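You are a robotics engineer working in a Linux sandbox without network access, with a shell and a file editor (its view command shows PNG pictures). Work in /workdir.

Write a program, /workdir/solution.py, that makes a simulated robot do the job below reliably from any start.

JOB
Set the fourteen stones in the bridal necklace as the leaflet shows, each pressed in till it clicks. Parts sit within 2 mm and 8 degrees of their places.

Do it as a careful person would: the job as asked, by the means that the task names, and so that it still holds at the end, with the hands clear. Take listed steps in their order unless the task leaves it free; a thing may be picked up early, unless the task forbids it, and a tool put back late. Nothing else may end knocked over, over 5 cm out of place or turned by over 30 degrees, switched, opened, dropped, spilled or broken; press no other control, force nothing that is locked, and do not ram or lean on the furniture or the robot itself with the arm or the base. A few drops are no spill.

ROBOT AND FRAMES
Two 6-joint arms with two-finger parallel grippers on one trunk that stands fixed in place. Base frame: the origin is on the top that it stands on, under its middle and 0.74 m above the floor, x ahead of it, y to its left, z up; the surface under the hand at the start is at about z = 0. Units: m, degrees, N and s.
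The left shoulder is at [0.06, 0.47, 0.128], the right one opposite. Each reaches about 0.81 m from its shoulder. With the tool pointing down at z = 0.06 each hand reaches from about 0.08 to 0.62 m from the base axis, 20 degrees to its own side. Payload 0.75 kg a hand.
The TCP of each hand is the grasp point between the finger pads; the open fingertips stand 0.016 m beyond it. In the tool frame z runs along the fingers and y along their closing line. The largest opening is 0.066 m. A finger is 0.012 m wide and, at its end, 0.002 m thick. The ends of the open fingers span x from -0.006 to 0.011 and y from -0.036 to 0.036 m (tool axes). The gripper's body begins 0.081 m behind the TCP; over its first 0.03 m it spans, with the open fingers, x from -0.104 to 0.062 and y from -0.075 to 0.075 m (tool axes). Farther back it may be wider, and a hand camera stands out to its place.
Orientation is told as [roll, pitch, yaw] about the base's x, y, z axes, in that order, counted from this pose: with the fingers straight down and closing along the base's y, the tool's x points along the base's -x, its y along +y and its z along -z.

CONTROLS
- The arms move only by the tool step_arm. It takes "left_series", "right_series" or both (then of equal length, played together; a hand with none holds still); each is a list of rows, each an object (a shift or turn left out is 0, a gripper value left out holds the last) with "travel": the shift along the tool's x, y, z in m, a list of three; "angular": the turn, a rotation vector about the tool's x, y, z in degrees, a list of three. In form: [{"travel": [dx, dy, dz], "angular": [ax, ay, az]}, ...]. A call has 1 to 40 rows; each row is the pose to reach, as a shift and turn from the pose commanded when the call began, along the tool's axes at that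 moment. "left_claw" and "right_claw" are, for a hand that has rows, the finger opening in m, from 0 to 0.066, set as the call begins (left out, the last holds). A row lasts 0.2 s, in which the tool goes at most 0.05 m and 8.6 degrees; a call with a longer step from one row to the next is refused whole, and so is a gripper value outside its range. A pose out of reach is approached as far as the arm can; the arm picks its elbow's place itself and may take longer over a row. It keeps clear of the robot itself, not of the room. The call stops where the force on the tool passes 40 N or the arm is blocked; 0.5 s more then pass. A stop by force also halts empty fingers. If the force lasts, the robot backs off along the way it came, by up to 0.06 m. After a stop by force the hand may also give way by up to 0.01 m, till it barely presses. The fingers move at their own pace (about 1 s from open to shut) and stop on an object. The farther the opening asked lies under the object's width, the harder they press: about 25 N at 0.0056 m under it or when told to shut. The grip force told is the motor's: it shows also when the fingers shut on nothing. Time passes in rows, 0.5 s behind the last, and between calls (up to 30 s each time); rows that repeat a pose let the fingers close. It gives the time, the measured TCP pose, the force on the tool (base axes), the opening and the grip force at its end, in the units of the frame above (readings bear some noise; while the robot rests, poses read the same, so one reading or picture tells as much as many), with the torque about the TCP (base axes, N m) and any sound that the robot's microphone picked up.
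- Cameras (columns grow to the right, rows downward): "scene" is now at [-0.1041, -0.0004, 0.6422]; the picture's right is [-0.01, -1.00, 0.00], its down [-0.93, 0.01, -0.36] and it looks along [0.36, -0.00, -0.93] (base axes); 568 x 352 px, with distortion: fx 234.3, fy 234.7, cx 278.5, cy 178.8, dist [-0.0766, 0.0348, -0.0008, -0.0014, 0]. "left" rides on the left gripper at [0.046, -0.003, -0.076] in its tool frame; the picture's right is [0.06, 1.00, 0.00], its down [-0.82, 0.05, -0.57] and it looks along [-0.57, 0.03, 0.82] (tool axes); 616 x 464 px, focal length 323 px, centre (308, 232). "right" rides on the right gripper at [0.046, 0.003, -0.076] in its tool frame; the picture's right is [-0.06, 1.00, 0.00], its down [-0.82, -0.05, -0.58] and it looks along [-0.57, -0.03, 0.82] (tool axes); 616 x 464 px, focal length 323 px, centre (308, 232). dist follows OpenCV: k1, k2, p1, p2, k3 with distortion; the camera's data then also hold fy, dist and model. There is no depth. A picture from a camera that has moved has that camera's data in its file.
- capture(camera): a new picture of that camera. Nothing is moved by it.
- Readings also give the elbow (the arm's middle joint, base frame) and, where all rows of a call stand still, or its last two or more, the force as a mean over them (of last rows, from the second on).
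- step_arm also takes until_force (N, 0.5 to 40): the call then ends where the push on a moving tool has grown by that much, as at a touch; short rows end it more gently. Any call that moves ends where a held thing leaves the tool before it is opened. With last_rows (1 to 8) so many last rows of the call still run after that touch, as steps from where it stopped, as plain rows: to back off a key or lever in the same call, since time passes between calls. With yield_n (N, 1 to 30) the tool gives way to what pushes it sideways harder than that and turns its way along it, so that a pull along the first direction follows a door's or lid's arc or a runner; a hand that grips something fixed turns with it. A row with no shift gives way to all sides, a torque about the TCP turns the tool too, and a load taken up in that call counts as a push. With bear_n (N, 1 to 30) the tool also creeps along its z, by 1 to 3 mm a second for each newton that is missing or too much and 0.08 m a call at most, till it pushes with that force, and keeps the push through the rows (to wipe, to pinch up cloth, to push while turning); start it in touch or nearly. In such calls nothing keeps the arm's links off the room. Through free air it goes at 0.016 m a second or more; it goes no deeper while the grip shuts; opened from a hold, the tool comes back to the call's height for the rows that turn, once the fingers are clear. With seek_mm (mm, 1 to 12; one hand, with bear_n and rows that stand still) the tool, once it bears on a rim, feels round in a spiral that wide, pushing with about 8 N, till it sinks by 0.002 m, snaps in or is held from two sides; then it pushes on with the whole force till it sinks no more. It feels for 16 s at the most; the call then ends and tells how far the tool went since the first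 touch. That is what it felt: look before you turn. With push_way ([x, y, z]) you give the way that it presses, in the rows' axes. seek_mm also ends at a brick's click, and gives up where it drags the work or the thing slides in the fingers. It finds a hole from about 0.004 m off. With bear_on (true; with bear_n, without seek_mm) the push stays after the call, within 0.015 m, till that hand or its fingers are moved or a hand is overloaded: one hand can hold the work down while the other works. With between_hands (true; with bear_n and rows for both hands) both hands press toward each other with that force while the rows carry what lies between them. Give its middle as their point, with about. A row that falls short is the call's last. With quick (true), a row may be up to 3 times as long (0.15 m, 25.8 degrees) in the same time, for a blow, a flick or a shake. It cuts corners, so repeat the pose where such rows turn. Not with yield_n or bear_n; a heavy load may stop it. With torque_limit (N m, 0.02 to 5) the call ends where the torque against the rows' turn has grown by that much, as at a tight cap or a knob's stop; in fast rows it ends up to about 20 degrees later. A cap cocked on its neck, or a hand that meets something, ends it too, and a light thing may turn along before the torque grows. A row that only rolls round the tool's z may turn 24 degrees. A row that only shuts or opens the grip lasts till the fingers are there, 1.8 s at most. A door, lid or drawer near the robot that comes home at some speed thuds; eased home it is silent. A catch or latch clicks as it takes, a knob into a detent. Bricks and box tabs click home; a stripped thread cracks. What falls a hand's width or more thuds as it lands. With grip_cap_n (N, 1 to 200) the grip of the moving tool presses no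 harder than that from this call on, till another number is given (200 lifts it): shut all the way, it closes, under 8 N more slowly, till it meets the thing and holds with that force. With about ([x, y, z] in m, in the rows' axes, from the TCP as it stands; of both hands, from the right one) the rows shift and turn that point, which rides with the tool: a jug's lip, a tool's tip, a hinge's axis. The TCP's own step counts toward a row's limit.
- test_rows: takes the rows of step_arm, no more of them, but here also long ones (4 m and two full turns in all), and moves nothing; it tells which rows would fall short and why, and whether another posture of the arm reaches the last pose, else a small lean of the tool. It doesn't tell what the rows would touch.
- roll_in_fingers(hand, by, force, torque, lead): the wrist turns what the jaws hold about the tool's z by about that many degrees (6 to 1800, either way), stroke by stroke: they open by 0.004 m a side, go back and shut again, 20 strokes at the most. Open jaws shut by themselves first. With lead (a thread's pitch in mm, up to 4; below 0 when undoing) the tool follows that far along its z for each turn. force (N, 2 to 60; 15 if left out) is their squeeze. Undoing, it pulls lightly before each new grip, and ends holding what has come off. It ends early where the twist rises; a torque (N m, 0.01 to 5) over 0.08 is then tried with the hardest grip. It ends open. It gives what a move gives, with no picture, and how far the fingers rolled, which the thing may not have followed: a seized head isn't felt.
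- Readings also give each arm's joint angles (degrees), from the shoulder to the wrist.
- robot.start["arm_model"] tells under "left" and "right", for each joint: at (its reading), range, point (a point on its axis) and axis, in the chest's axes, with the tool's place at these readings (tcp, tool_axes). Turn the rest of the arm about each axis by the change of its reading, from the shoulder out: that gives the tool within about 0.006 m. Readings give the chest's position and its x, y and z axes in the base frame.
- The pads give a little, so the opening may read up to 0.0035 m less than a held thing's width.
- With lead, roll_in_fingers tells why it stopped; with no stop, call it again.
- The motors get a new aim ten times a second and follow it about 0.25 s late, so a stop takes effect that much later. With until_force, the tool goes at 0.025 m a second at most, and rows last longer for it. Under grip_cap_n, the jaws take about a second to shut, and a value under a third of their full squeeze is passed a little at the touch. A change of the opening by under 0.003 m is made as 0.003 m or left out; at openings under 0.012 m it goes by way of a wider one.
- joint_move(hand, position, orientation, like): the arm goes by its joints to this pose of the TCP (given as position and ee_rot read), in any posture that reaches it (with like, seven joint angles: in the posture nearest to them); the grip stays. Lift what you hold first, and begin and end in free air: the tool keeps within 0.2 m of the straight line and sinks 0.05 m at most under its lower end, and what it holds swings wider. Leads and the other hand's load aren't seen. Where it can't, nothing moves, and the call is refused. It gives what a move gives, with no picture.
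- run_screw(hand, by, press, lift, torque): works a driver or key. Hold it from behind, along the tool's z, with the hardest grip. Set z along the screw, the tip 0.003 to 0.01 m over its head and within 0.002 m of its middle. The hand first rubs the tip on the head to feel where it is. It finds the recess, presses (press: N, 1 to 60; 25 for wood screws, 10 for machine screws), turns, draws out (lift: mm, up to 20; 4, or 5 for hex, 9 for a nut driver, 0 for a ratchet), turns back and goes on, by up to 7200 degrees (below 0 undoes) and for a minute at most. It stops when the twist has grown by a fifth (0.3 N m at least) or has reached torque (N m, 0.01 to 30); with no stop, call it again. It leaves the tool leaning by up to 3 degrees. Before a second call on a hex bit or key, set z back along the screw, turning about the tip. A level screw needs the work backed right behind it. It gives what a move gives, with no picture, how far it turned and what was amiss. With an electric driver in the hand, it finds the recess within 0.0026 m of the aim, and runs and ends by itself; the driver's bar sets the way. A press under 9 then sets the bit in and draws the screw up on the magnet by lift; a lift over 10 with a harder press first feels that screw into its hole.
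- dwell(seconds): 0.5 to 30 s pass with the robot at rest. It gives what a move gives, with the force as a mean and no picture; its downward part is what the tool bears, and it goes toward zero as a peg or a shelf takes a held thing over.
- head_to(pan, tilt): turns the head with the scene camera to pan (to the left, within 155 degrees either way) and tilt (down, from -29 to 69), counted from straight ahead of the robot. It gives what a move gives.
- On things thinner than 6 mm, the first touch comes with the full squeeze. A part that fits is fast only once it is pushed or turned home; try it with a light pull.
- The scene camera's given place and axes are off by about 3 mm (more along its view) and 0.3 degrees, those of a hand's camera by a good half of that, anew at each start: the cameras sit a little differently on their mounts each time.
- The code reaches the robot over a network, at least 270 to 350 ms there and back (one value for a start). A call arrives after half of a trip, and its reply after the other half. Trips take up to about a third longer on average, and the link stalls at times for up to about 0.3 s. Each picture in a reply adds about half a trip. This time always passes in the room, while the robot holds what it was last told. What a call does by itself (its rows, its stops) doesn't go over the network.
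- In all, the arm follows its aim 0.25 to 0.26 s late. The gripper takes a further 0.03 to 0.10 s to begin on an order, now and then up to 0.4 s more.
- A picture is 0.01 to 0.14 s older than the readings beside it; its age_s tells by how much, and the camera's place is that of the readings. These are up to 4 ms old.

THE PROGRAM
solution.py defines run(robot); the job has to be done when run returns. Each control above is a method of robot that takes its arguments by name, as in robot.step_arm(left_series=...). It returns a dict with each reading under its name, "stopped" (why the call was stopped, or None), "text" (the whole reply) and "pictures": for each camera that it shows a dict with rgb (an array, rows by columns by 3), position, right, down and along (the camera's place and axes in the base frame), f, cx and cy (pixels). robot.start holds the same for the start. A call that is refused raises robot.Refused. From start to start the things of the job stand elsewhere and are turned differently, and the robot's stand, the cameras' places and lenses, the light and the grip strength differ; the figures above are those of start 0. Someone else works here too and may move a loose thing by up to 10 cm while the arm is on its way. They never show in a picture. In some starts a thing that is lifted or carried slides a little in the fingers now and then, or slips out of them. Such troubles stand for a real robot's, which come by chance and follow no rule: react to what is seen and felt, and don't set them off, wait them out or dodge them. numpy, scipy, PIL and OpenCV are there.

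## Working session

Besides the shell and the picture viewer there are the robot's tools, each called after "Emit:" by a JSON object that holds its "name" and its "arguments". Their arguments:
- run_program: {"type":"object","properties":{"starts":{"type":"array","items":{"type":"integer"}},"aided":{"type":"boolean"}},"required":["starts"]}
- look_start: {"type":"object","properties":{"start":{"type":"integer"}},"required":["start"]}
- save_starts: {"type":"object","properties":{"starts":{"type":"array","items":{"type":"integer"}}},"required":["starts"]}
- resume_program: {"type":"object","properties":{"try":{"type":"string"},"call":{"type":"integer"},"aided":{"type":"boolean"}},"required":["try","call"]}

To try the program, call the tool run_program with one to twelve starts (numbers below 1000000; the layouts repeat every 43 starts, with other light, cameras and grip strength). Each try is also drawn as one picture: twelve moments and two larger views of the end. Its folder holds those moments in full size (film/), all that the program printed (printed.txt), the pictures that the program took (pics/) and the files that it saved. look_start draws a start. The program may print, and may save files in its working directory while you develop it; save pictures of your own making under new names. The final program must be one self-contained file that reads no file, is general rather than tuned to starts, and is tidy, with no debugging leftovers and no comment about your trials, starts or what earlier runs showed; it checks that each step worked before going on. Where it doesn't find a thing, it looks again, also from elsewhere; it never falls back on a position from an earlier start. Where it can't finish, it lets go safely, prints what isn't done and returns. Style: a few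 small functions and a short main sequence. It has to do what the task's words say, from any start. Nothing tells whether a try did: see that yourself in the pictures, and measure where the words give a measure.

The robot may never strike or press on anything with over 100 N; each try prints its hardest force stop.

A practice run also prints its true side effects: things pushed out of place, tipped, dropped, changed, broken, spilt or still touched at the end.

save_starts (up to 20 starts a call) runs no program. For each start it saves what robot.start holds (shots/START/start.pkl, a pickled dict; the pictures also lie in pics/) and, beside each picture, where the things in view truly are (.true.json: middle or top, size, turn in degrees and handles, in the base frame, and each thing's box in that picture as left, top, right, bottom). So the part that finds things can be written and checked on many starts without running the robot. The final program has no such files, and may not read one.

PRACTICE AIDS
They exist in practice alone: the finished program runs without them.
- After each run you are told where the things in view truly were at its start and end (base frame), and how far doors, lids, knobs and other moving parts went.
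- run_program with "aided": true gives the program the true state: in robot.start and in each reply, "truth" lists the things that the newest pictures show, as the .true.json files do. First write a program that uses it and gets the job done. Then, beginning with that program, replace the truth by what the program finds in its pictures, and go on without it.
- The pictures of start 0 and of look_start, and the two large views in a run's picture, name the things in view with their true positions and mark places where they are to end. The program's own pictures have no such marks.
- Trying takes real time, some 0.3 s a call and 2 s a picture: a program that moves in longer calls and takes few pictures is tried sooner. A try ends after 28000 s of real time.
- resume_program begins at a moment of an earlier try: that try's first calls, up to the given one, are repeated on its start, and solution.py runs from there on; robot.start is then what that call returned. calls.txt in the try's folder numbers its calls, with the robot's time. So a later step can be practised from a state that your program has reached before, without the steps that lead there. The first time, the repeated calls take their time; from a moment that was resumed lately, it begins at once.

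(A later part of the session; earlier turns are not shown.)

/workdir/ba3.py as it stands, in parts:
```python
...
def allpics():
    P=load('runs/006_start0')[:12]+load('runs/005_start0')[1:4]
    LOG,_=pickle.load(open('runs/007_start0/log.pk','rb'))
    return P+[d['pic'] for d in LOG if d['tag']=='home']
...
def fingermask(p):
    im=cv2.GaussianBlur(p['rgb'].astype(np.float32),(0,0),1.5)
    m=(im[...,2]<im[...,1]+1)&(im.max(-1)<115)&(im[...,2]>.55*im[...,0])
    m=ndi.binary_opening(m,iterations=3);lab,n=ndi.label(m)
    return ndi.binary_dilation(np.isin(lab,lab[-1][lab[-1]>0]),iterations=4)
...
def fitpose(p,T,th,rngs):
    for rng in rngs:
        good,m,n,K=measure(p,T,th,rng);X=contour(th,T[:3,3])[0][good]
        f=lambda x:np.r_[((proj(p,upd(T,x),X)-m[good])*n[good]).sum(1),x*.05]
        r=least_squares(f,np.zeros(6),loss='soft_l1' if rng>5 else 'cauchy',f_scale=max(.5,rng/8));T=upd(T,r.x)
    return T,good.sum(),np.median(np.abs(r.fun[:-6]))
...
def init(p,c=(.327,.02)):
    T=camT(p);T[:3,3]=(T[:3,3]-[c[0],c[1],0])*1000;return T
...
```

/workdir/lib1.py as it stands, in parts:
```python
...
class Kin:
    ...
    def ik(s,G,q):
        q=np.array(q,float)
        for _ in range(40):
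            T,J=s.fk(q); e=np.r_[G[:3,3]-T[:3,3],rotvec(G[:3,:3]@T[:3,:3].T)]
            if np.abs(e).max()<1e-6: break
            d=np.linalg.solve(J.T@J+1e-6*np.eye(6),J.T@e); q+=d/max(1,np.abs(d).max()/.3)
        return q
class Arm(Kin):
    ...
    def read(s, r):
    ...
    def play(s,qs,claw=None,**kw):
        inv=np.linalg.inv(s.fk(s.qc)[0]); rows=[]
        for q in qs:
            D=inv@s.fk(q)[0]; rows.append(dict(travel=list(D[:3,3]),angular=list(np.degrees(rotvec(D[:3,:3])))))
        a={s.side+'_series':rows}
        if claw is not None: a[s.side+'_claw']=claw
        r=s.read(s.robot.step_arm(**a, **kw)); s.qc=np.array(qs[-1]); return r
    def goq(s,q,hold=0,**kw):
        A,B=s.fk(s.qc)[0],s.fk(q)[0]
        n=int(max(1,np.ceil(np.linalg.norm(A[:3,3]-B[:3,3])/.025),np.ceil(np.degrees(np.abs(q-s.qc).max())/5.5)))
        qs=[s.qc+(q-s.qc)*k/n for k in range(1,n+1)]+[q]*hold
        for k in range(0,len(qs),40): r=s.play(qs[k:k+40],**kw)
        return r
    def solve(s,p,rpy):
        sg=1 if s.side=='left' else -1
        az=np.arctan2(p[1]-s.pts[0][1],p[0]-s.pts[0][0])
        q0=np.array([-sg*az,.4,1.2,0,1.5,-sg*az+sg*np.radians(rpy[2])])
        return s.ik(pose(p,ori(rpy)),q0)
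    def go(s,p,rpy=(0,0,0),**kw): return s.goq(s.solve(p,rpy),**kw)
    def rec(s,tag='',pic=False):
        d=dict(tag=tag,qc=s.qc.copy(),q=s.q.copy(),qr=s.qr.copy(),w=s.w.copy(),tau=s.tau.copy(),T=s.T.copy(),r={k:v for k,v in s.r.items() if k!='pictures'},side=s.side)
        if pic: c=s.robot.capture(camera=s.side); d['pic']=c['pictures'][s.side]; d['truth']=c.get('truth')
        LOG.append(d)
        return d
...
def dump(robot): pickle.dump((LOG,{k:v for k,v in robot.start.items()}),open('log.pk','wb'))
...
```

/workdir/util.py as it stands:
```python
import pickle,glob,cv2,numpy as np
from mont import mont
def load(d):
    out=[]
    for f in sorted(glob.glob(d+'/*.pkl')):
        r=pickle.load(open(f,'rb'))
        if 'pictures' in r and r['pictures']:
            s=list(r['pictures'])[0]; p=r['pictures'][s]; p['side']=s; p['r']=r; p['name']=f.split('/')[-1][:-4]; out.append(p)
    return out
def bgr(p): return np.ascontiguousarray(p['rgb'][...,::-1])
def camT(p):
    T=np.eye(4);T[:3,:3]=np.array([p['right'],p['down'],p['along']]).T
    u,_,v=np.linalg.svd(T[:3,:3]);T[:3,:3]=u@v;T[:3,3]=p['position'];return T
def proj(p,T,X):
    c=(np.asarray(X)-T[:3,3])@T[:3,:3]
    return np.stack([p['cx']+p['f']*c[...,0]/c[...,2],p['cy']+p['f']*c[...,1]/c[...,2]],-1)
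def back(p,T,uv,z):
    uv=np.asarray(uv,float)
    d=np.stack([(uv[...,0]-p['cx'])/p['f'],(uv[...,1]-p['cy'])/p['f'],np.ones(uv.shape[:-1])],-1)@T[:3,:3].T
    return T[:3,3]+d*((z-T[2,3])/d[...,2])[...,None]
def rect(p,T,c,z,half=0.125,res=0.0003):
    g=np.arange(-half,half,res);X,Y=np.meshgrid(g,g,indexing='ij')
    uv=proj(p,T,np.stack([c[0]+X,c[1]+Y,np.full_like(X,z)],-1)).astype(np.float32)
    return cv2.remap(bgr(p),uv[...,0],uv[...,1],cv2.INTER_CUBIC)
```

View /workdir/pics/m.png

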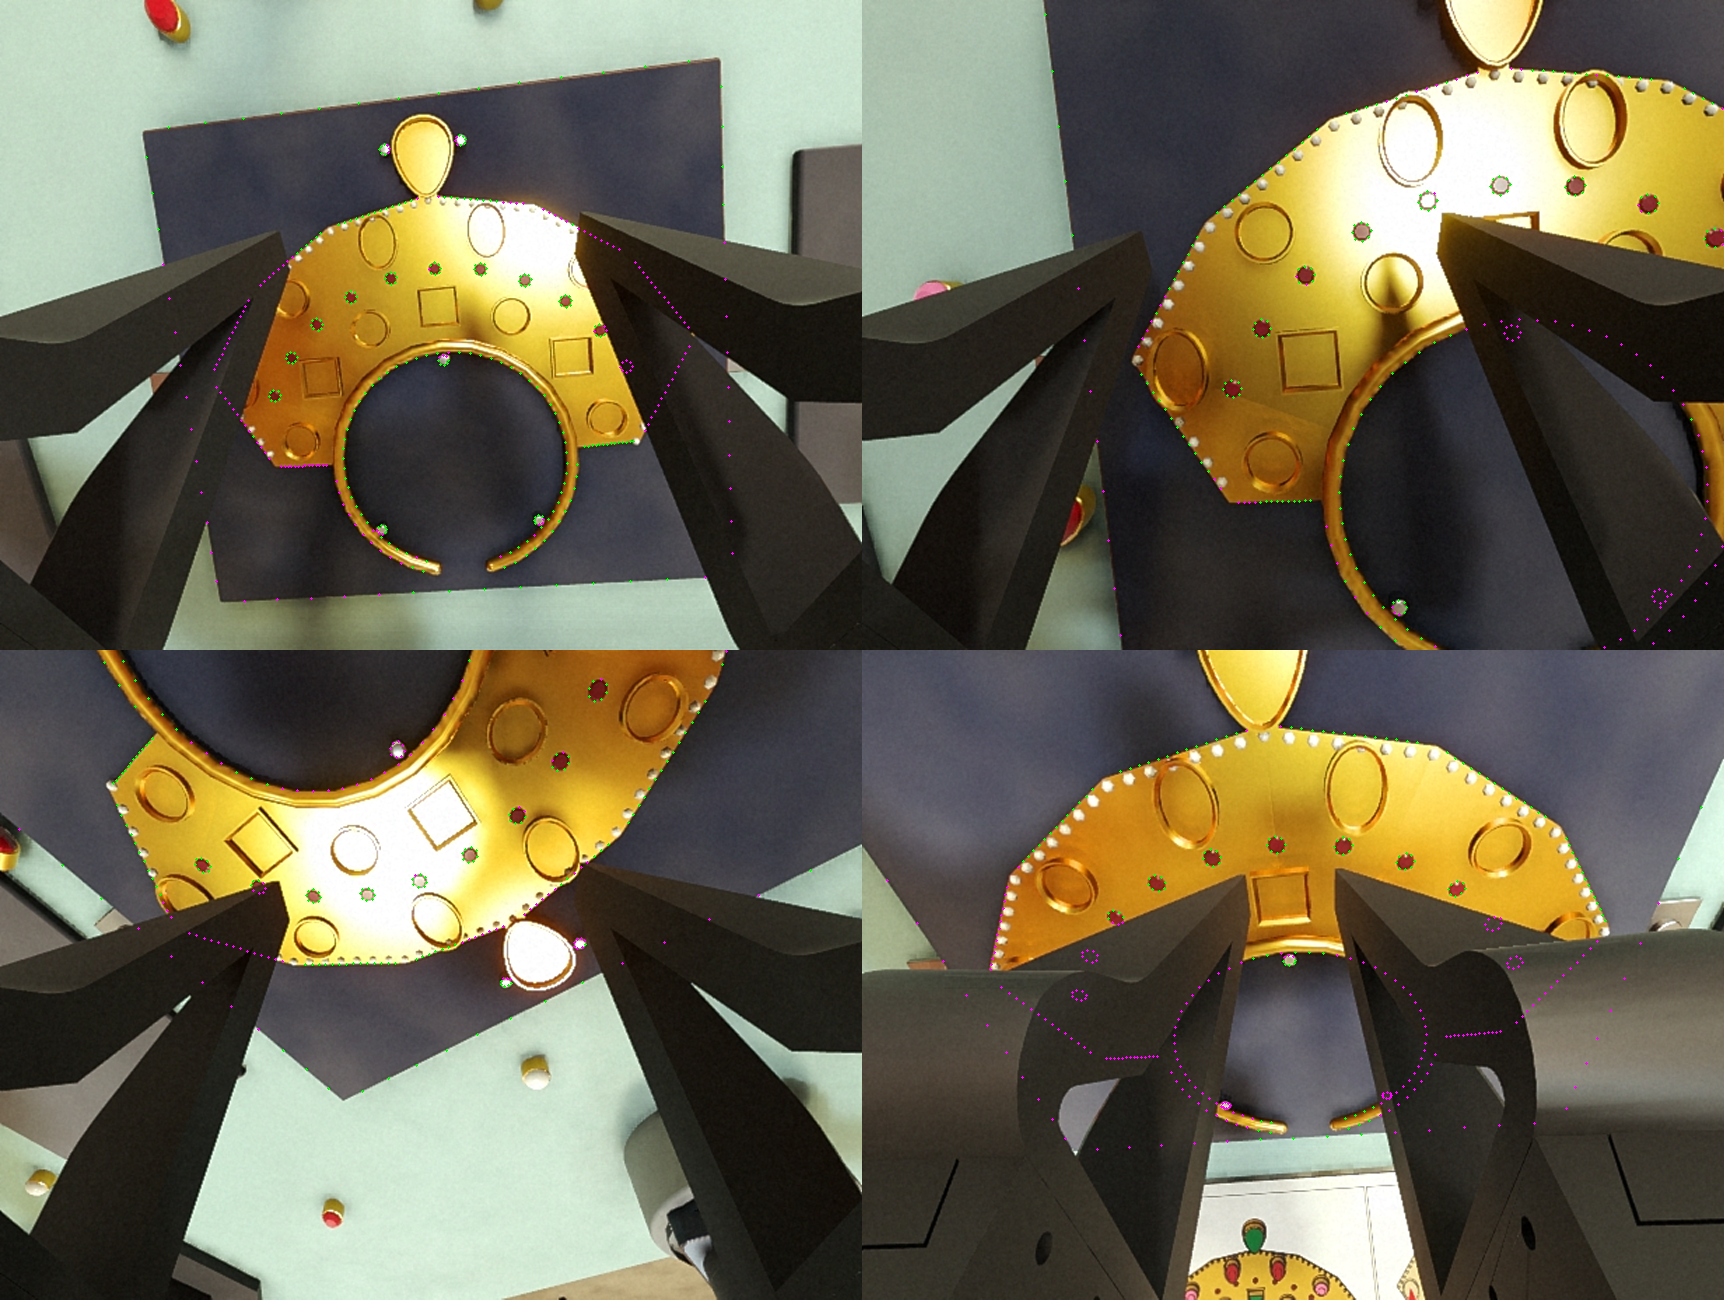

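```bash
cd /workdir; cat > an1.py <<'E'
from ba3 import *
from lib1 import Kin
th,Ts=pickle.load(open('ba3.pk','rb'));P=allpics()
LOG,S=pickle.load(open('runs/007_start0/log.pk','rb'))
K=Kin(S,'right');E=Ts[15]@np.linalg.inv(init(P[15]));q0=None
for d in LOG:
    if 'pic' in d and d['side']=='right':
        p=d['pic'];T,n,res=fitpose(p,E@init(p),th,[8,5,3,2]);T[:3,3]=T[:3,3]/1000+[.327,.02,0]
        M=np.linalg.inv(d['T'])@camT(p)
        if q0 is None: M0=M;q0=d['qc']
        G=T@np.linalg.inv(M0);qt=K.ik(G,d['q'])
        print(d['tag'],n,np.degrees(d['qc']-q0),'read',np.degrees(d['q']-q0),'true-read',np.degrees(qt-d['q']),(G[:3,3]-d['T'][:3,3])*1000)
# mean top view
acc=[]
for p,T in zip(P,Ts):
    g=np.arange(-165,60,.15);h=np.arange(-120,120,.15);X,Y=np.meshgrid(g,h,indexing='ij');uv=proj(p,T,np.stack([X,Y,X*0+17],-1)).astype(np.float32)
    im=bgr(p).astype(np.float32);im[fingermask(p)]=np.nan
    acc.append(cv2.remap(im,uv[...,0],uv[...,1],cv2.INTER_LINEAR,borderValue=(np.nan,)*3).astype(np.float16))
acc=np.array(acc);ok=~np.isnan(acc);m=np.where(ok,acc,0).sum(0,dtype=np.float32)/np.maximum(ok.sum(0),1);cv2.imwrite('pics/top.png',m.astype(np.uint8))
E
python3 an1.py
```

```text
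home 141 [0. 0. 0. 0. 0. 0.] read [-0.1   0.19 -0.36 -0.71  0.03 -0.35] true-read [ 0.61  0.05 -0.99 -1.46  0.06  3.16] [0.87 4.28 4.79]
j0 108 [1. 0. 0. 0. 0. 0.] read [ 0.73  0.47 -0.44 -0.84  0.21  0.12] true-read [ 0.69 -0.03 -0.93 -1.57  0.1   3.35] [0.32 4.15 5.18]
j0 95 [2. 0. 0. 0. 0. 0.] read [ 1.76  0.41  0.06 -0.75 -0.19  0.13] true-read [ 0.75  0.19 -1.45 -1.61  0.62  3.55] [0.04 4.56 5.78]
j0 96 [1. 0. 0. 0. 0. 0.] read [ 1.19  0.42 -0.   -0.65 -0.11  0.13] true-read [ 0.77 -0.03 -0.92 -1.72  0.08  3.48] [0.17 4.27 5.17]
j0 110 [0. 0. 0. 0. 0. 0.] read [ 0.39  0.52 -0.08 -0.75 -0.17  0.16] true-read [ 0.79 -0.1  -0.76 -1.81 -0.06  3.41] [0.29 4.05 5.  ]
j0 145 [-1.  0.  0.  0.  0.  0.] read [-0.89  0.45 -0.02 -0.62  0.11  0.15] true-read [ 0.63 -0.02 -0.86 -1.53 -0.06  3.15] [0.98 4.21 4.68]
j0 153 [-2.  0.  0.  0.  0.  0.] read [-1.76  0.56 -0.12 -0.75  0.16  0.1 ] true-read [ 0.59 -0.06 -0.8  -1.38 -0.12  3.12] [0.91 4.22 4.74]
j0 152 [-1.  0.  0.  0.  0.  0.] read [-1.36  0.49 -0.01 -0.69  0.23  0.1 ] true-read [ 0.66  0.   -0.91 -1.56 -0.01  3.24] [0.84 4.32 4.77]
j0 128 [0. 0. 0. 0. 0. 0.] read [-0.24  0.51  0.01 -0.79  0.16  0.14] true-read [ 0.68  0.06 -1.05 -1.56  0.15  3.35] [0.63 4.41 5.  ]
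j1 121 [0.   0.75 0.   0.   0.   0.  ] read [-0.25  1.01 -0.01 -0.66 -0.06  0.2 ] true-read [ 0.63 -0.05 -0.82 -1.5  -0.08  3.14] [0.78 4.23 4.75]
j1 84 [0.  1.5 0.  0.  0.  0. ] read [-0.26  1.91 -0.02 -0.77  0.29  0.21] true-read [ 1.   -1.08  1.33 -2.29 -2.38  3.9 ] [-0.16  3.73  3.17]
j1 87 [0.   0.75 0.   0.   0.   0.  ] read [-0.25  1.91 -0.22 -0.67  0.52  0.2 ] true-read [ 0.81 -0.78  0.79 -1.89 -1.85  3.58] [0.34 3.89 3.11]
j1 83 [0. 0. 0. 0. 0. 0.] read [-0.25  1.93 -0.12 -0.68  0.39  0.1 ] true-read [ 0.81 -0.87  0.93 -1.91 -2.01  3.67] [0.44 3.87 3.23]
j1 115 [ 0.   -0.75  0.    0.    0.    0.  ] read [-0.24  1.21 -0.06 -0.73  0.3   0.13] true-read [ 0.74 -0.1  -0.72 -1.72 -0.22  3.49] [0.54 4.38 4.64]
j1 138 [ 0.  -1.5  0.   0.   0.   0. ] read [-0.23  0.3  -0.18 -0.71  0.06  0.12] true-read [ 0.65 -0.02 -0.85 -1.56 -0.08  3.27] [0.8  4.23 4.7 ]
j1 134 [ 0.   -0.75  0.    0.    0.    0.  ] read [-0.23  0.32 -0.16 -0.65  0.15  0.12] true-read [ 0.63  0.03 -0.97 -1.49  0.05  3.22] [0.82 4.3  4.79]
j1 137 [0. 0. 0. 0. 0. 0.] read [-0.24  0.32 -0.12 -0.65  0.1   0.1 ] true-read [ 0.62 -0.03 -0.88 -1.49 -0.02  3.2 ] [0.85 4.21 4.94]
j2 126 [0.   0.   0.75 0.   0.   0.  ] read [-0.26  0.32  0.42 -0.72  0.08  0.2 ] true-read [ 0.67 -0.04 -0.85 -1.57 -0.08  3.25] [0.74 4.34 4.79]
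j2 110 [0.  0.  1.5 0.  0.  0. ] read [-0.24  0.35  1.08 -0.63  0.05  0.21] true-read [ 1.59 -0.69  0.58 -3.54 -1.53  4.73] [-1.05  4.26  3.65]
j2 114 [0.   0.   0.75 0.   0.   0.  ] read [-0.28  0.48  0.76 -0.64  0.56  0.17] true-read [ 0.74 -0.14 -0.62 -1.67 -0.32  3.38] [0.47 4.39 4.55]
j2 129 [0. 0. 0. 0. 0. 0.] read [-0.23  0.6   0.22 -0.85  0.06  0.16] true-read [ 0.67 -0.08 -0.79 -1.57 -0.06  3.32] [0.6  4.09 4.9 ]
j2 131 [ 0.    0.   -0.75  0.    0.    0.  ] read [-0.26  0.64 -0.56 -0.68  0.33  0.09] true-read [ 0.72 -0.11 -0.69 -1.71 -0.23  3.38] [0.62 4.18 4.7 ]
j2 142 [ 0.   0.  -1.5  0.   0.   0. ] read [-0.21  0.61 -1.27 -0.68  0.43  0.13] true-read [ 0.66 -0.06 -0.77 -1.59 -0.17  3.24] [0.75 4.17 4.64]
j2 143 [ 0.    0.   -0.75  0.    0.    0.  ] read [-0.26  0.59 -1.25 -0.61  0.23  0.07] true-read [ 0.69 -0.01 -0.87 -1.66 -0.05  3.24] [0.69 4.23 4.76]
j2 133 [0. 0. 0. 0. 0. 0.] read [-0.25  0.58 -0.34 -0.75  0.03  0.12] true-read [ 0.65  0.06 -1.01 -1.55  0.05  3.25] [0.83 4.43 4.78]
j3 112 [0. 0. 0. 2. 0. 0.] read [-0.26  0.54 -0.27  1.16  0.12  0.09] true-read [ 0.71 -0.11 -0.64 -1.7  -0.31  3.38] [0.7  4.15 4.31]
j3 96 [0. 0. 0. 4. 0. 0.] read [-0.23  0.58 -0.25  2.98  0.44  0.13] true-read [ 0.65 -0.16 -0.68 -1.62 -0.2   3.29] [0.89 3.76 4.69]
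j3 101 [0. 0. 0. 2. 0. 0.] read [-0.23  0.58 -0.27  1.39  0.36  0.17] true-read [ 0.93 -0.48  0.07 -2.19 -1.04  3.54] [0.29 3.88 3.99]
j3 124 [0. 0. 0. 0. 0. 0.] read [-0.18  0.61 -0.2  -0.46  0.28  0.22] true-read [ 0.71 -0.06 -0.82 -1.75 -0.11  3.34] [0.96 4.19 4.8 ]
j3 146 [ 0.  0.  0. -2.  0.  0.] read [-0.24  0.66 -0.25 -2.5   0.22  0.13] true-read [ 0.74 -0.11 -0.71 -1.75 -0.19  3.32] [0.66 4.32 5.01]
j3 156 [ 0.  0.  0. -4.  0.  0.] read [-0.26  0.58 -0.08 -4.23  0.37  0.13] true-read [ 0.66 -0.01 -0.87 -1.53 -0.05  3.15] [0.69 4.52 5.02]
j3 142 [ 0.  0.  0. -2.  0.  0.] read [-0.24  0.67 -0.19 -2.9   0.65  0.12] true-read [ 0.6  -0.09 -0.8  -1.4  -0.11  3.1 ] [0.83 4.3  5.11]
j3 131 [0. 0. 0. 0. 0. 0.] read [-0.26  0.59 -0.06 -0.88  0.13  0.14] true-read [ 0.7  -0.05 -0.83 -1.64 -0.08  3.25] [0.63 4.3  4.87]
j4 121 [0.  0.  0.  0.  1.5 0. ] read [-0.26  0.64 -0.16 -0.64  1.64  0.07] true-read [ 0.7  -0.1  -0.73 -1.66 -0.19  3.34] [0.74 4.18 4.68]
j4 116 [0. 0. 0. 0. 3. 0.] read [-0.22  0.59 -0.08 -0.81  2.71  0.13] true-read [ 0.63 -0.05 -0.83 -1.49 -0.09  3.3 ] [0.93 4.21 4.66]
j4 121 [0.  0.  0.  0.  1.5 0. ] read [-0.26  0.61 -0.15 -0.64  1.65  0.07] true-read [ 0.65 -0.02 -0.86 -1.53 -0.09  3.27] [0.87 4.34 4.59]
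j4 131 [0. 0. 0. 0. 0. 0.] read [-0.25  0.55  0.01 -0.69 -0.16  0.11] true-read [ 0.69  0.04 -1.01 -1.6   0.07  3.32] [0.7  4.49 4.97]
j4 132 [ 0.   0.   0.   0.  -1.5  0. ] read [-0.26  0.63 -0.13 -0.67 -1.36  0.19] true-read [ 0.77 -0.09 -0.77 -1.78 -0.13  3.46] [0.37 4.34 5.01]
j4 145 [ 0.  0.  0.  0. -3.  0.] read [-0.25  0.61 -0.15 -0.73 -2.71  0.2 ] true-read [ 0.68 -0.14 -0.61 -1.59 -0.28  3.23] [0.36 4.11 4.71]
j4 138 [ 0.   0.   0.   0.  -1.5  0. ] read [-0.24  0.6  -0.08 -0.77 -1.42  0.23] true-read [ 0.68 -0.09 -0.75 -1.6  -0.16  3.23] [0.55 4.26 4.9 ]
j4 131 [0. 0. 0. 0. 0. 0.] read [-0.23  0.62 -0.07 -0.65  0.08  0.21] true-read [ 0.71 -0.02 -0.88 -1.67 -0.05  3.33] [0.67 4.37 4.8 ]
j5 124 [0. 0. 0. 0. 0. 2.] read [-0.25  0.58  0.09 -0.7  -0.15  1.91] true-read [ 0.68 -0.03 -0.84 -1.57 -0.06  3.3 ] [0.63 4.25 4.74]
j5 129 [0. 0. 0. 0. 0. 4.] read [-0.22  0.65 -0.01 -0.79  0.29  3.86] true-read [ 0.63  0.05 -1.04 -1.49  0.13  3.24] [0.83 4.36 5.  ]
j5 129 [0. 0. 0. 0. 0. 2.] read [-0.23  0.57  0.13 -0.82 -0.11  2.56] true-read [ 0.81 -0.01 -0.87 -1.87 -0.05  3.54] [0.44 4.45 4.71]
j5 127 [0. 0. 0. 0. 0. 0.] read [-0.23  0.57  0.13 -0.87 -0.04  0.87] true-read [ 0.66 -0.05 -0.8  -1.55 -0.13  3.31] [0.73 4.3  4.65]
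j5 124 [ 0.  0.  0.  0.  0. -2.] read [-0.25  0.57  0.16 -0.65  0.11 -1.61] true-read [ 0.82 -0.08 -0.71 -1.83 -0.2   3.48] [0.24 4.35 4.48]
j5 127 [ 0.  0.  0.  0.  0. -4.] read [-0.23  0.56  0.1  -0.7   0.47 -3.37] true-read [ 0.66 -0.02 -0.83 -1.57 -0.13  3.21] [0.83 4.41 4.56]
j5 123 [ 0.  0.  0.  0.  0. -2.] read [-0.26  0.54  0.13 -0.61  0.28 -2.63] true-read [ 1.03 -0.09 -0.68 -2.34 -0.28  3.81] [0.15 4.56 4.48]
j5 129 [0. 0. 0. 0. 0. 0.] read [-0.22  0.63 -0.04 -0.69  0.12 -0.26] true-read [ 0.64 -0.01 -0.9  -1.53 -0.02  3.3 ] [0.86 4.25 4.81]
```

View /workdir/pics/top.png

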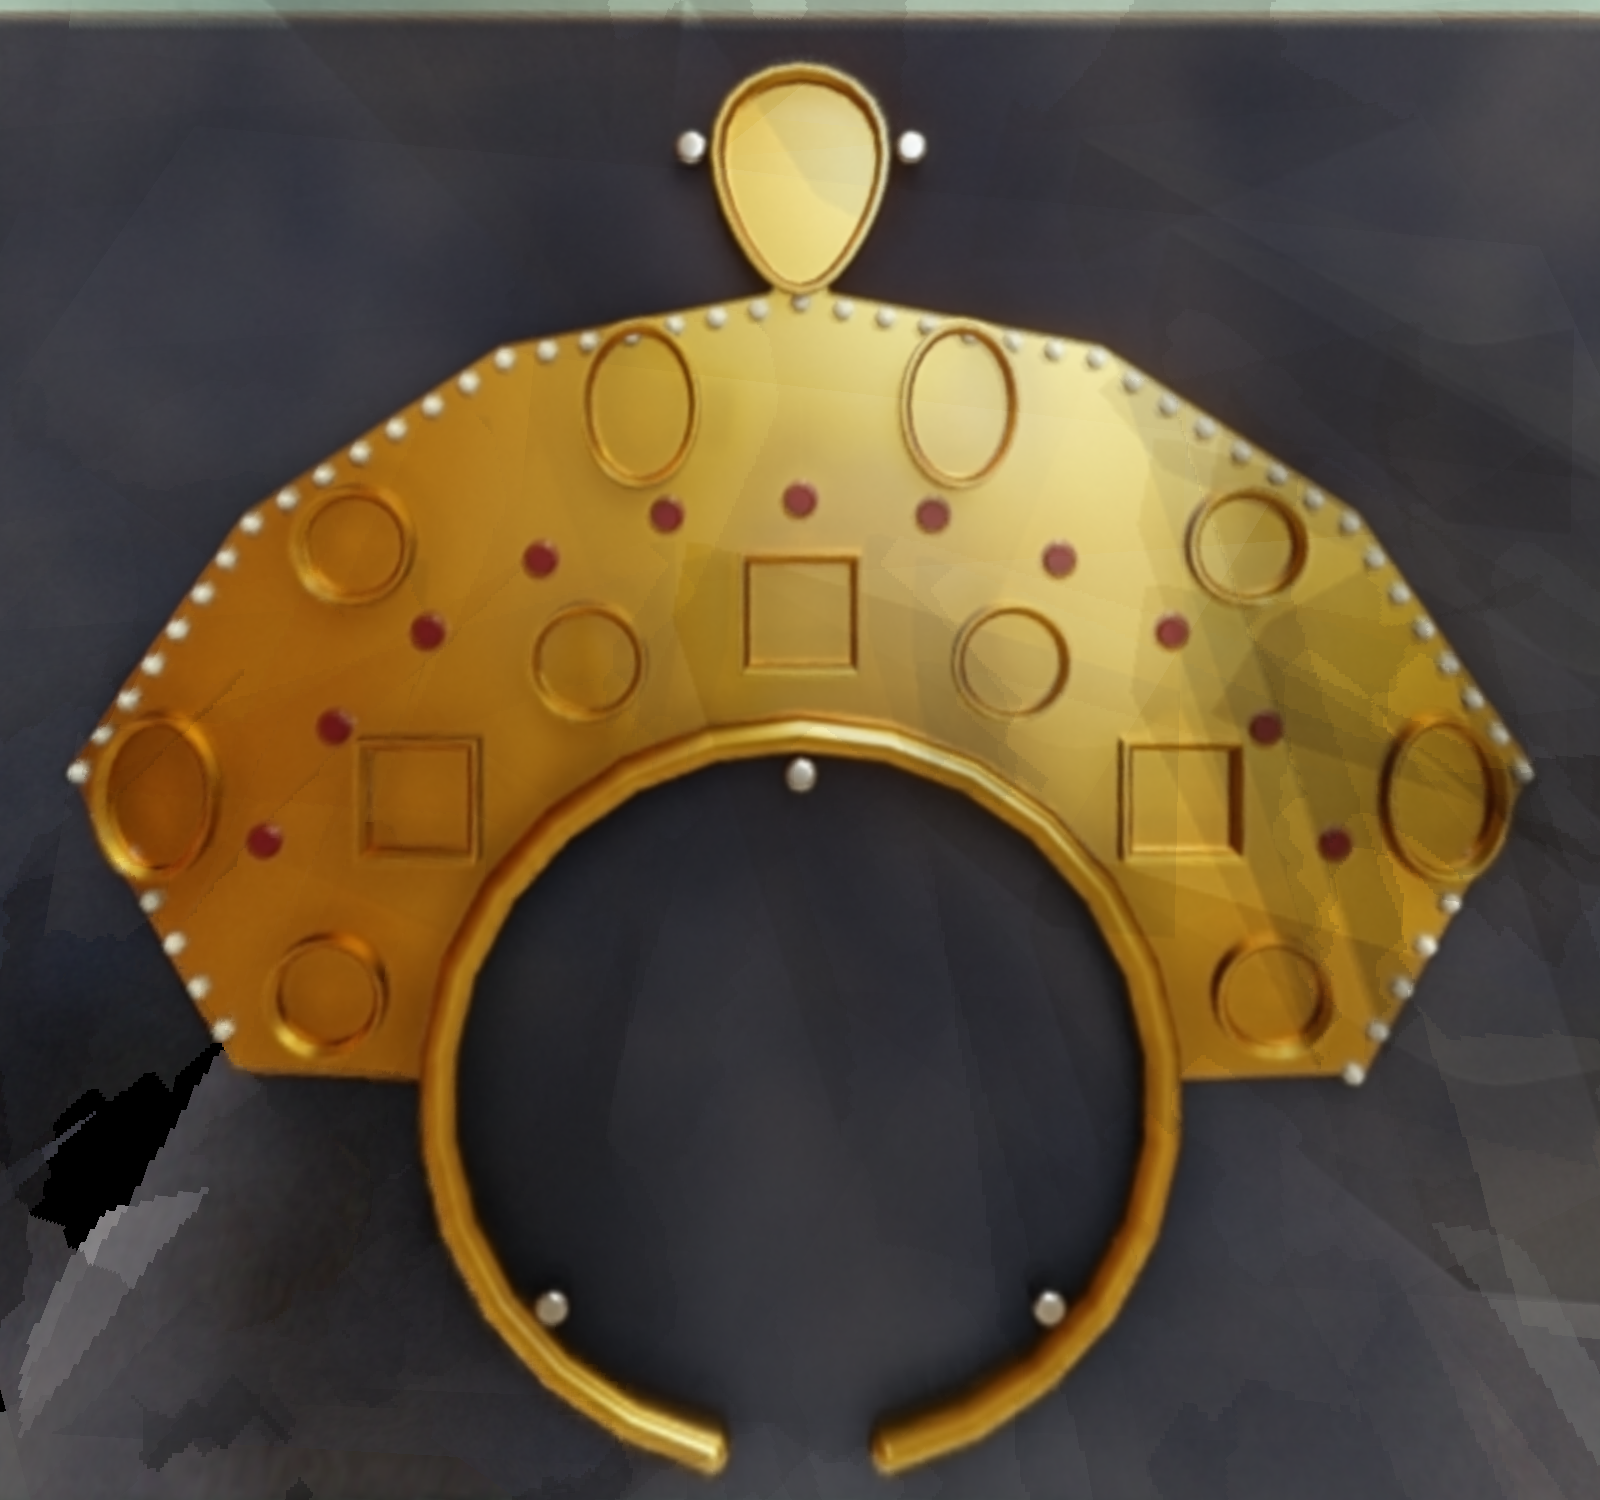

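```bash
cd /workdir; python3 - <<'E'
from lib1 import *
LOG,S=pickle.load(open('runs/007_start0/log.pk','rb'))
for d in LOG:
    if d['tag'] in('j5',) and d['side']=='right': print(np.degrees(d['qr']-d['qc']),d['T'][:3,3]*1000,d['r']['right_ee_rot'],d['w'])
E
cat lib1.py > solution.py; cat >> solution.py <<'E'
def run(robot):
    L=Arm(robot,'left'); R=Arm(robot,'right')
    L.go([0.27,0.35,0.2]); L.rec('park')
    A=R
    def pr(t): A.rec(t);print(t,A.r['time'],np.degrees(A.q-A.qc),A.p*1000,A.w[:3])
    A.go([.23,.02,.12],claw=0.02); A.go([.23,.02,.07]); pr('home')
    for k in range(4): A.read(robot.dwell(seconds=.5)); pr('dwell')
    for k in range(4): A.goq(A.qc); pr('same')
    for k in range(3): A.read(robot.dwell(seconds=3)); pr('dwell')
    q0=A.qc.copy()
    for j in (0,1,2,3,4):
      for u in list(range(1,15)):
        q=q0.copy(); q[j]+=np.radians(.04*u*(3 if j==3 else 1)); A.goq(q); pr(f'fine{j}')
      q0=A.qc.copy()
    for k in range(6):
        A.go([.23,.02,.09]); A.go([.23,.02,.07],hold=1); pr('rep')
    for k in range(6):
        A.go([.23,.02,.09]); qs=[A.solve([.23,.02,z],[0,0,0]) for z in np.linspace(.09,.07,9)[1:]];A.play(qs); pr('slow')
    dump(robot)
E
```

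```text
[-0.269  0.579 -0.051 -0.648  0.168 -0.411] [233.9  17.7  64.8] [-0.9, -0.4, -0.7] [ 0.   -0.94  0.35  0.05  0.    0.05]
[-0.269  0.579  0.049 -0.748 -0.132 -0.111] [234.2  18.   64.3] [-0.7, -0.5, -2.0] [ 0.46  0.14  0.43  0.   -0.02  0.02]
[-0.269  0.579  0.049 -0.748 -0.032 -0.211] [234.2  17.6  64.3] [-0.8, -0.5, -2.9] [ 0.12 -0.32  0.33  0.02 -0.02  0.06]
[-0.269  0.579  0.049 -0.748  0.268 -0.211] [233.9  16.9  64.2] [-1.1, -0.5, -3.9] [-0.43 -1.49 -0.02  0.02  0.01  0.05]
[-0.269  0.579  0.049 -0.748 -0.132  0.489] [234.3  17.8  64.2] [-0.7, -0.6, -3.5] [ 0.94  2.27  0.49 -0.01  0.01 -0.08]
[-0.269  0.579  0.049 -0.848 -0.032  0.589] [234.3  17.6  64.2] [-0.8, -0.6, -2.6] [ 0.14 -0.02  0.01  0.04  0.02 -0.04]
[-0.269  0.579  0.049 -0.848 -0.032  0.789] [234.4  17.5  64.2] [-0.9, -0.6, -1.8] [ 0.33  0.28  0.01  0.05  0.04 -0.04]
[-0.269  0.579  0.049 -0.848  0.068  0.889] [234.4  17.3  64.2] [-0.9, -0.6, -0.9] [-0.02 -0.24  0.47  0.07  0.   -0.07]
[-0.269  0.579  0.149 -0.848 -0.232  0.589] [234.7  17.8  63.9] [-0.8, -0.6, 0.4] [ 0.73  1.97  0.6  -0.07  0.   -0.01]
[-0.269  0.579  0.149 -0.648  0.168  0.389] [233.7  16.9  64.1] [-1.0, -0.3, 1.5] [-0.25 -0.84  0.33 -0.03  0.04 -0.05]
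[-0.269  0.579  0.149 -0.648  0.068  0.089] [233.8  17.2  64. ] [-0.9, -0.3, 2.8] [ 0.06  0.6   0.04 -0.03  0.02 -0.03]
[-0.269  0.579 -0.051 -0.648  0.568  0.589] [233.3  16.   64.5] [-1.3, -0.2, 3.3] [-1.71 -4.6  -0.3   0.04  0.04 -0.07]
[-0.269  0.579 -0.051 -0.648  0.468 -0.411] [233.4  16.2  64.5] [-1.2, -0.2, 3.3] [-0.61 -2.44  0.25 -0.06  0.02  0.01]
[-0.269  0.579 -0.051 -0.648  0.368 -0.511] [233.5  16.5  64.5] [-1.1, -0.2, 2.5] [-1.03 -2.63 -0.09 -0.06 -0.05  0.04]
[-0.269  0.579 -0.051 -0.648  0.168 -0.211] [233.7  17.5  64.5] [-0.9, -0.3, 1.1] [-0.12 -0.37  0.4  -0.04  0.03  0.08]
[-0.269  0.579 -0.051 -0.648  0.068 -0.211] [233.8  17.7  64.5] [-0.9, -0.4, 0.2] [-0.16 -0.84  0.09 -0.01 -0.02  0.05]
```

Emit:
{"name": "run_program", "arguments": {"starts": [0], "aided": true}}

```text
start 0: the program ran to its end; ended at 149 s after 108 calls; force stops 0; side effects: none; picture: runs/008_start0/film.png
truly, at the start (base frame, m): green square stone middle [0.083, -0.333, 0.006], turned 137.0 degrees; blue square stone middle [0.353, 0.232, 0.012], turned -170.0 degrees; blue square stone middle [0.151, 0.378, 0.006], turned 114.0 degrees; white pearl stone middle [0.216, -0.288, 0.006], turned 180.0 degrees; white pearl stone middle [0.417, -0.175, 0.006], turned -2.0 degrees; white pearl stone middle [0.205, 0.375, 0.006], turned 145.0 degrees; white pearl stone middle [0.115, 0.055, 0.006], turned -139.0 degrees; pink round stone middle [0.251, -0.156, 0.006], turned 133.0 degrees; pink round stone middle [0.06, -0.1, 0.006], turned 158.0 degrees; red oval stone middle [0.108, -0.09, 0.006], turned -63.0 degrees; red oval stone middle [0.338, 0.165, 0.007], turned 18.0 degrees; red oval stone middle [0.325, -0.124, 0.006], turned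 47.0 degrees; red oval stone middle [0.07, 0.236, 0.006], turned -120.0 degrees; green pear stone middle [0.263, -0.372, 0.01], turned 79.0 degrees; bridal necklace middle [0.273, 0.02, 0.015], turned -90.0 degrees; leaflet middle [0.541, -0.016, 0.133], turned -89.0 degrees
truly, at the end (base frame, m): green square stone middle [0.083, -0.333, 0.006], turned 137.0 degrees; blue square stone middle [0.353, 0.232, 0.012], turned -170.0 degrees; blue square stone middle [0.151, 0.378, 0.006], turned 114.0 degrees; white pearl stone middle [0.216, -0.288, 0.006], turned 180.0 degrees; white pearl stone middle [0.205, 0.375, 0.006], turned 145.0 degrees; white pearl stone middle [0.115, 0.055, 0.006], turned -139.0 degrees; pink round stone middle [0.251, -0.156, 0.006], turned 133.0 degrees; pink round stone middle [0.06, -0.1, 0.006], turned 158.0 degrees; red oval stone middle [0.108, -0.09, 0.006], turned -63.0 degrees; red oval stone middle [0.338, 0.165, 0.007], turned 18.0 degrees; red oval stone middle [0.325, -0.124, 0.006], turned 47.0 degrees; red oval stone middle [0.07, 0.236, 0.006], turned -120.0 degrees; green pear stone middle [0.263, -0.372, 0.01], turned 79.0 degrees; bridal necklace middle [0.273, 0.02, 0.015], turned -90.0 degrees; bead mat middle [0.281, 0.258, 0.003], turned -91.0 degrees; roller ball middle [0.19, 0.545, 0.018], turned 0.0 degrees
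29   0.578 -0.114 -0.828  0.035  0.089] [224.2  18.3  57.5] [0.6 1.8 0.4]
fine3 95.6 [-0.29   0.578 -0.114 -0.948  0.035  0.089] [224.2  18.3  57.5] [0.7 0.2 0. ]
fine4 96.7 [-0.29   0.578 -0.114 -0.948 -0.005  0.089] [224.2  18.3  57.5] [1.6 1.4 0.6]
fine4 97.9 [-0.29   0.578 -0.114 -0.948 -0.045  0.089] [224.2  18.3  57.5] [0.7 0.7 0.2]
fine4 99.1 [-0.29   0.578 -0.114 -0.948 -0.085  0.089] [224.2  18.3  57.5] [0.8 1.3 0.9]
fine4 100.2 [-0.29   0.578 -0.114 -0.948 -0.125  0.089] [224.2  18.3  57.5] [0.3 0.3 0.8]
fine4 101.3 [-0.29   0.578 -0.114 -0.948 -0.165  0.089] [224.2  18.3  57.5] [1.3 1.1 0.6]
fine4 102.5 [-0.29   0.578 -0.114 -0.948 -0.205  0.089] [224.2  18.3  57.5] [0.6 1.5 1. ]
fine4 103.7 [-0.29   0.578 -0.114 -0.948 -0.245  0.089] [224.2  18.3  57.5] [-0.2  0.8  0.7]
fine4 105.0 [-0.303  0.654 -0.167 -0.829  0.58   0.04 ] [223.   15.7  57.2] [-1.5 -3.8  0. ]
fine4 106.1 [-0.289  0.707 -0.251 -0.825  0.254  0.056] [223.3  17.   57.1] [0.4 1.2 0.4]
fine4 107.3 [-0.285  0.728 -0.289 -0.825  0.231  0.06 ] [223.3  17.1  57.1] [ 0.5  0.7 -0.3]
fine4 108.4 [-0.285  0.728 -0.289 -0.825  0.191  0.06 ] [223.3  17.1  57.1] [0.6 0.8 0. ]
fine4 109.5 [-0.289  0.707 -0.251 -0.825  0.134  0.056] [223.3  17.   57.1] [0.9 1.3 0.1]
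fine4 110.6 [-0.289  0.707 -0.251 -0.825  0.094  0.056] [223.3  17.   57.1] [0.6 0.6 0.6]
fine4 111.9 [-0.292  0.686 -0.214 -0.825  0.038  0.052] [223.3  16.9  57.1] [ 0.2 -0.8  0.3]
rep 114.5 [ 0.287  1.027 -0.622 -0.79   0.598  0.061] [230.   19.7  63.9] [1.5 3.2 0.1]
rep 116.9 [ 0.255  0.969 -0.284 -0.792  0.317  0.033] [230.1  19.1  62.7] [0.4 3.3 0.6]
rep 119.5 [ 0.263  0.92  -0.452 -0.82   0.313  0.046] [230.4  19.9  64. ] [1.  2.9 0.3]
rep 122.1 [ 0.272  0.861 -0.505 -0.787  0.33   0.046] [230.3  20.2  64.8] [-0.5  2.5  1.1]
rep 124.5 [ 0.279  0.949 -0.484 -0.854  0.41   0.069] [230.3  19.7  63.9] [-0.2  2.6  0.1]
rep 126.9 [ 0.292  0.967 -0.733 -0.819  0.546  0.071] [230.3  20.4  65. ] [0.2 2.8 1.3]
slow 130.6 [ 0.27   0.892 -0.403 -0.819  0.293  0.153] [230.3  19.8  64. ] [1.  2.8 0.9]
slow 134.2 [ 0.261  0.799 -0.806 -0.848  0.567  0.144] [230.8  20.7  66.9] [0.8 2.4 2. ]
slow 137.8 [ 0.264  0.819 -0.568 -0.848  0.309  0.151] [230.7  20.5  65.5] [0.5 2.3 0.8]
slow 141.7 [ 0.261  0.818 -0.349 -0.852  0.407  0.151] [230.3  19.2  64.4] [1.7 3.2 1.3]
slow 145.3 [ 0.25   0.75  -0.66  -0.848  0.47   0.135] [230.8  20.4  66.6] [0.8 2.6 1.4]
slow 149.0 [ 0.252  0.872 -0.582 -0.819  0.492  0.133] [230.5  19.9  65.1] [1.7 2.4 0.9]
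```

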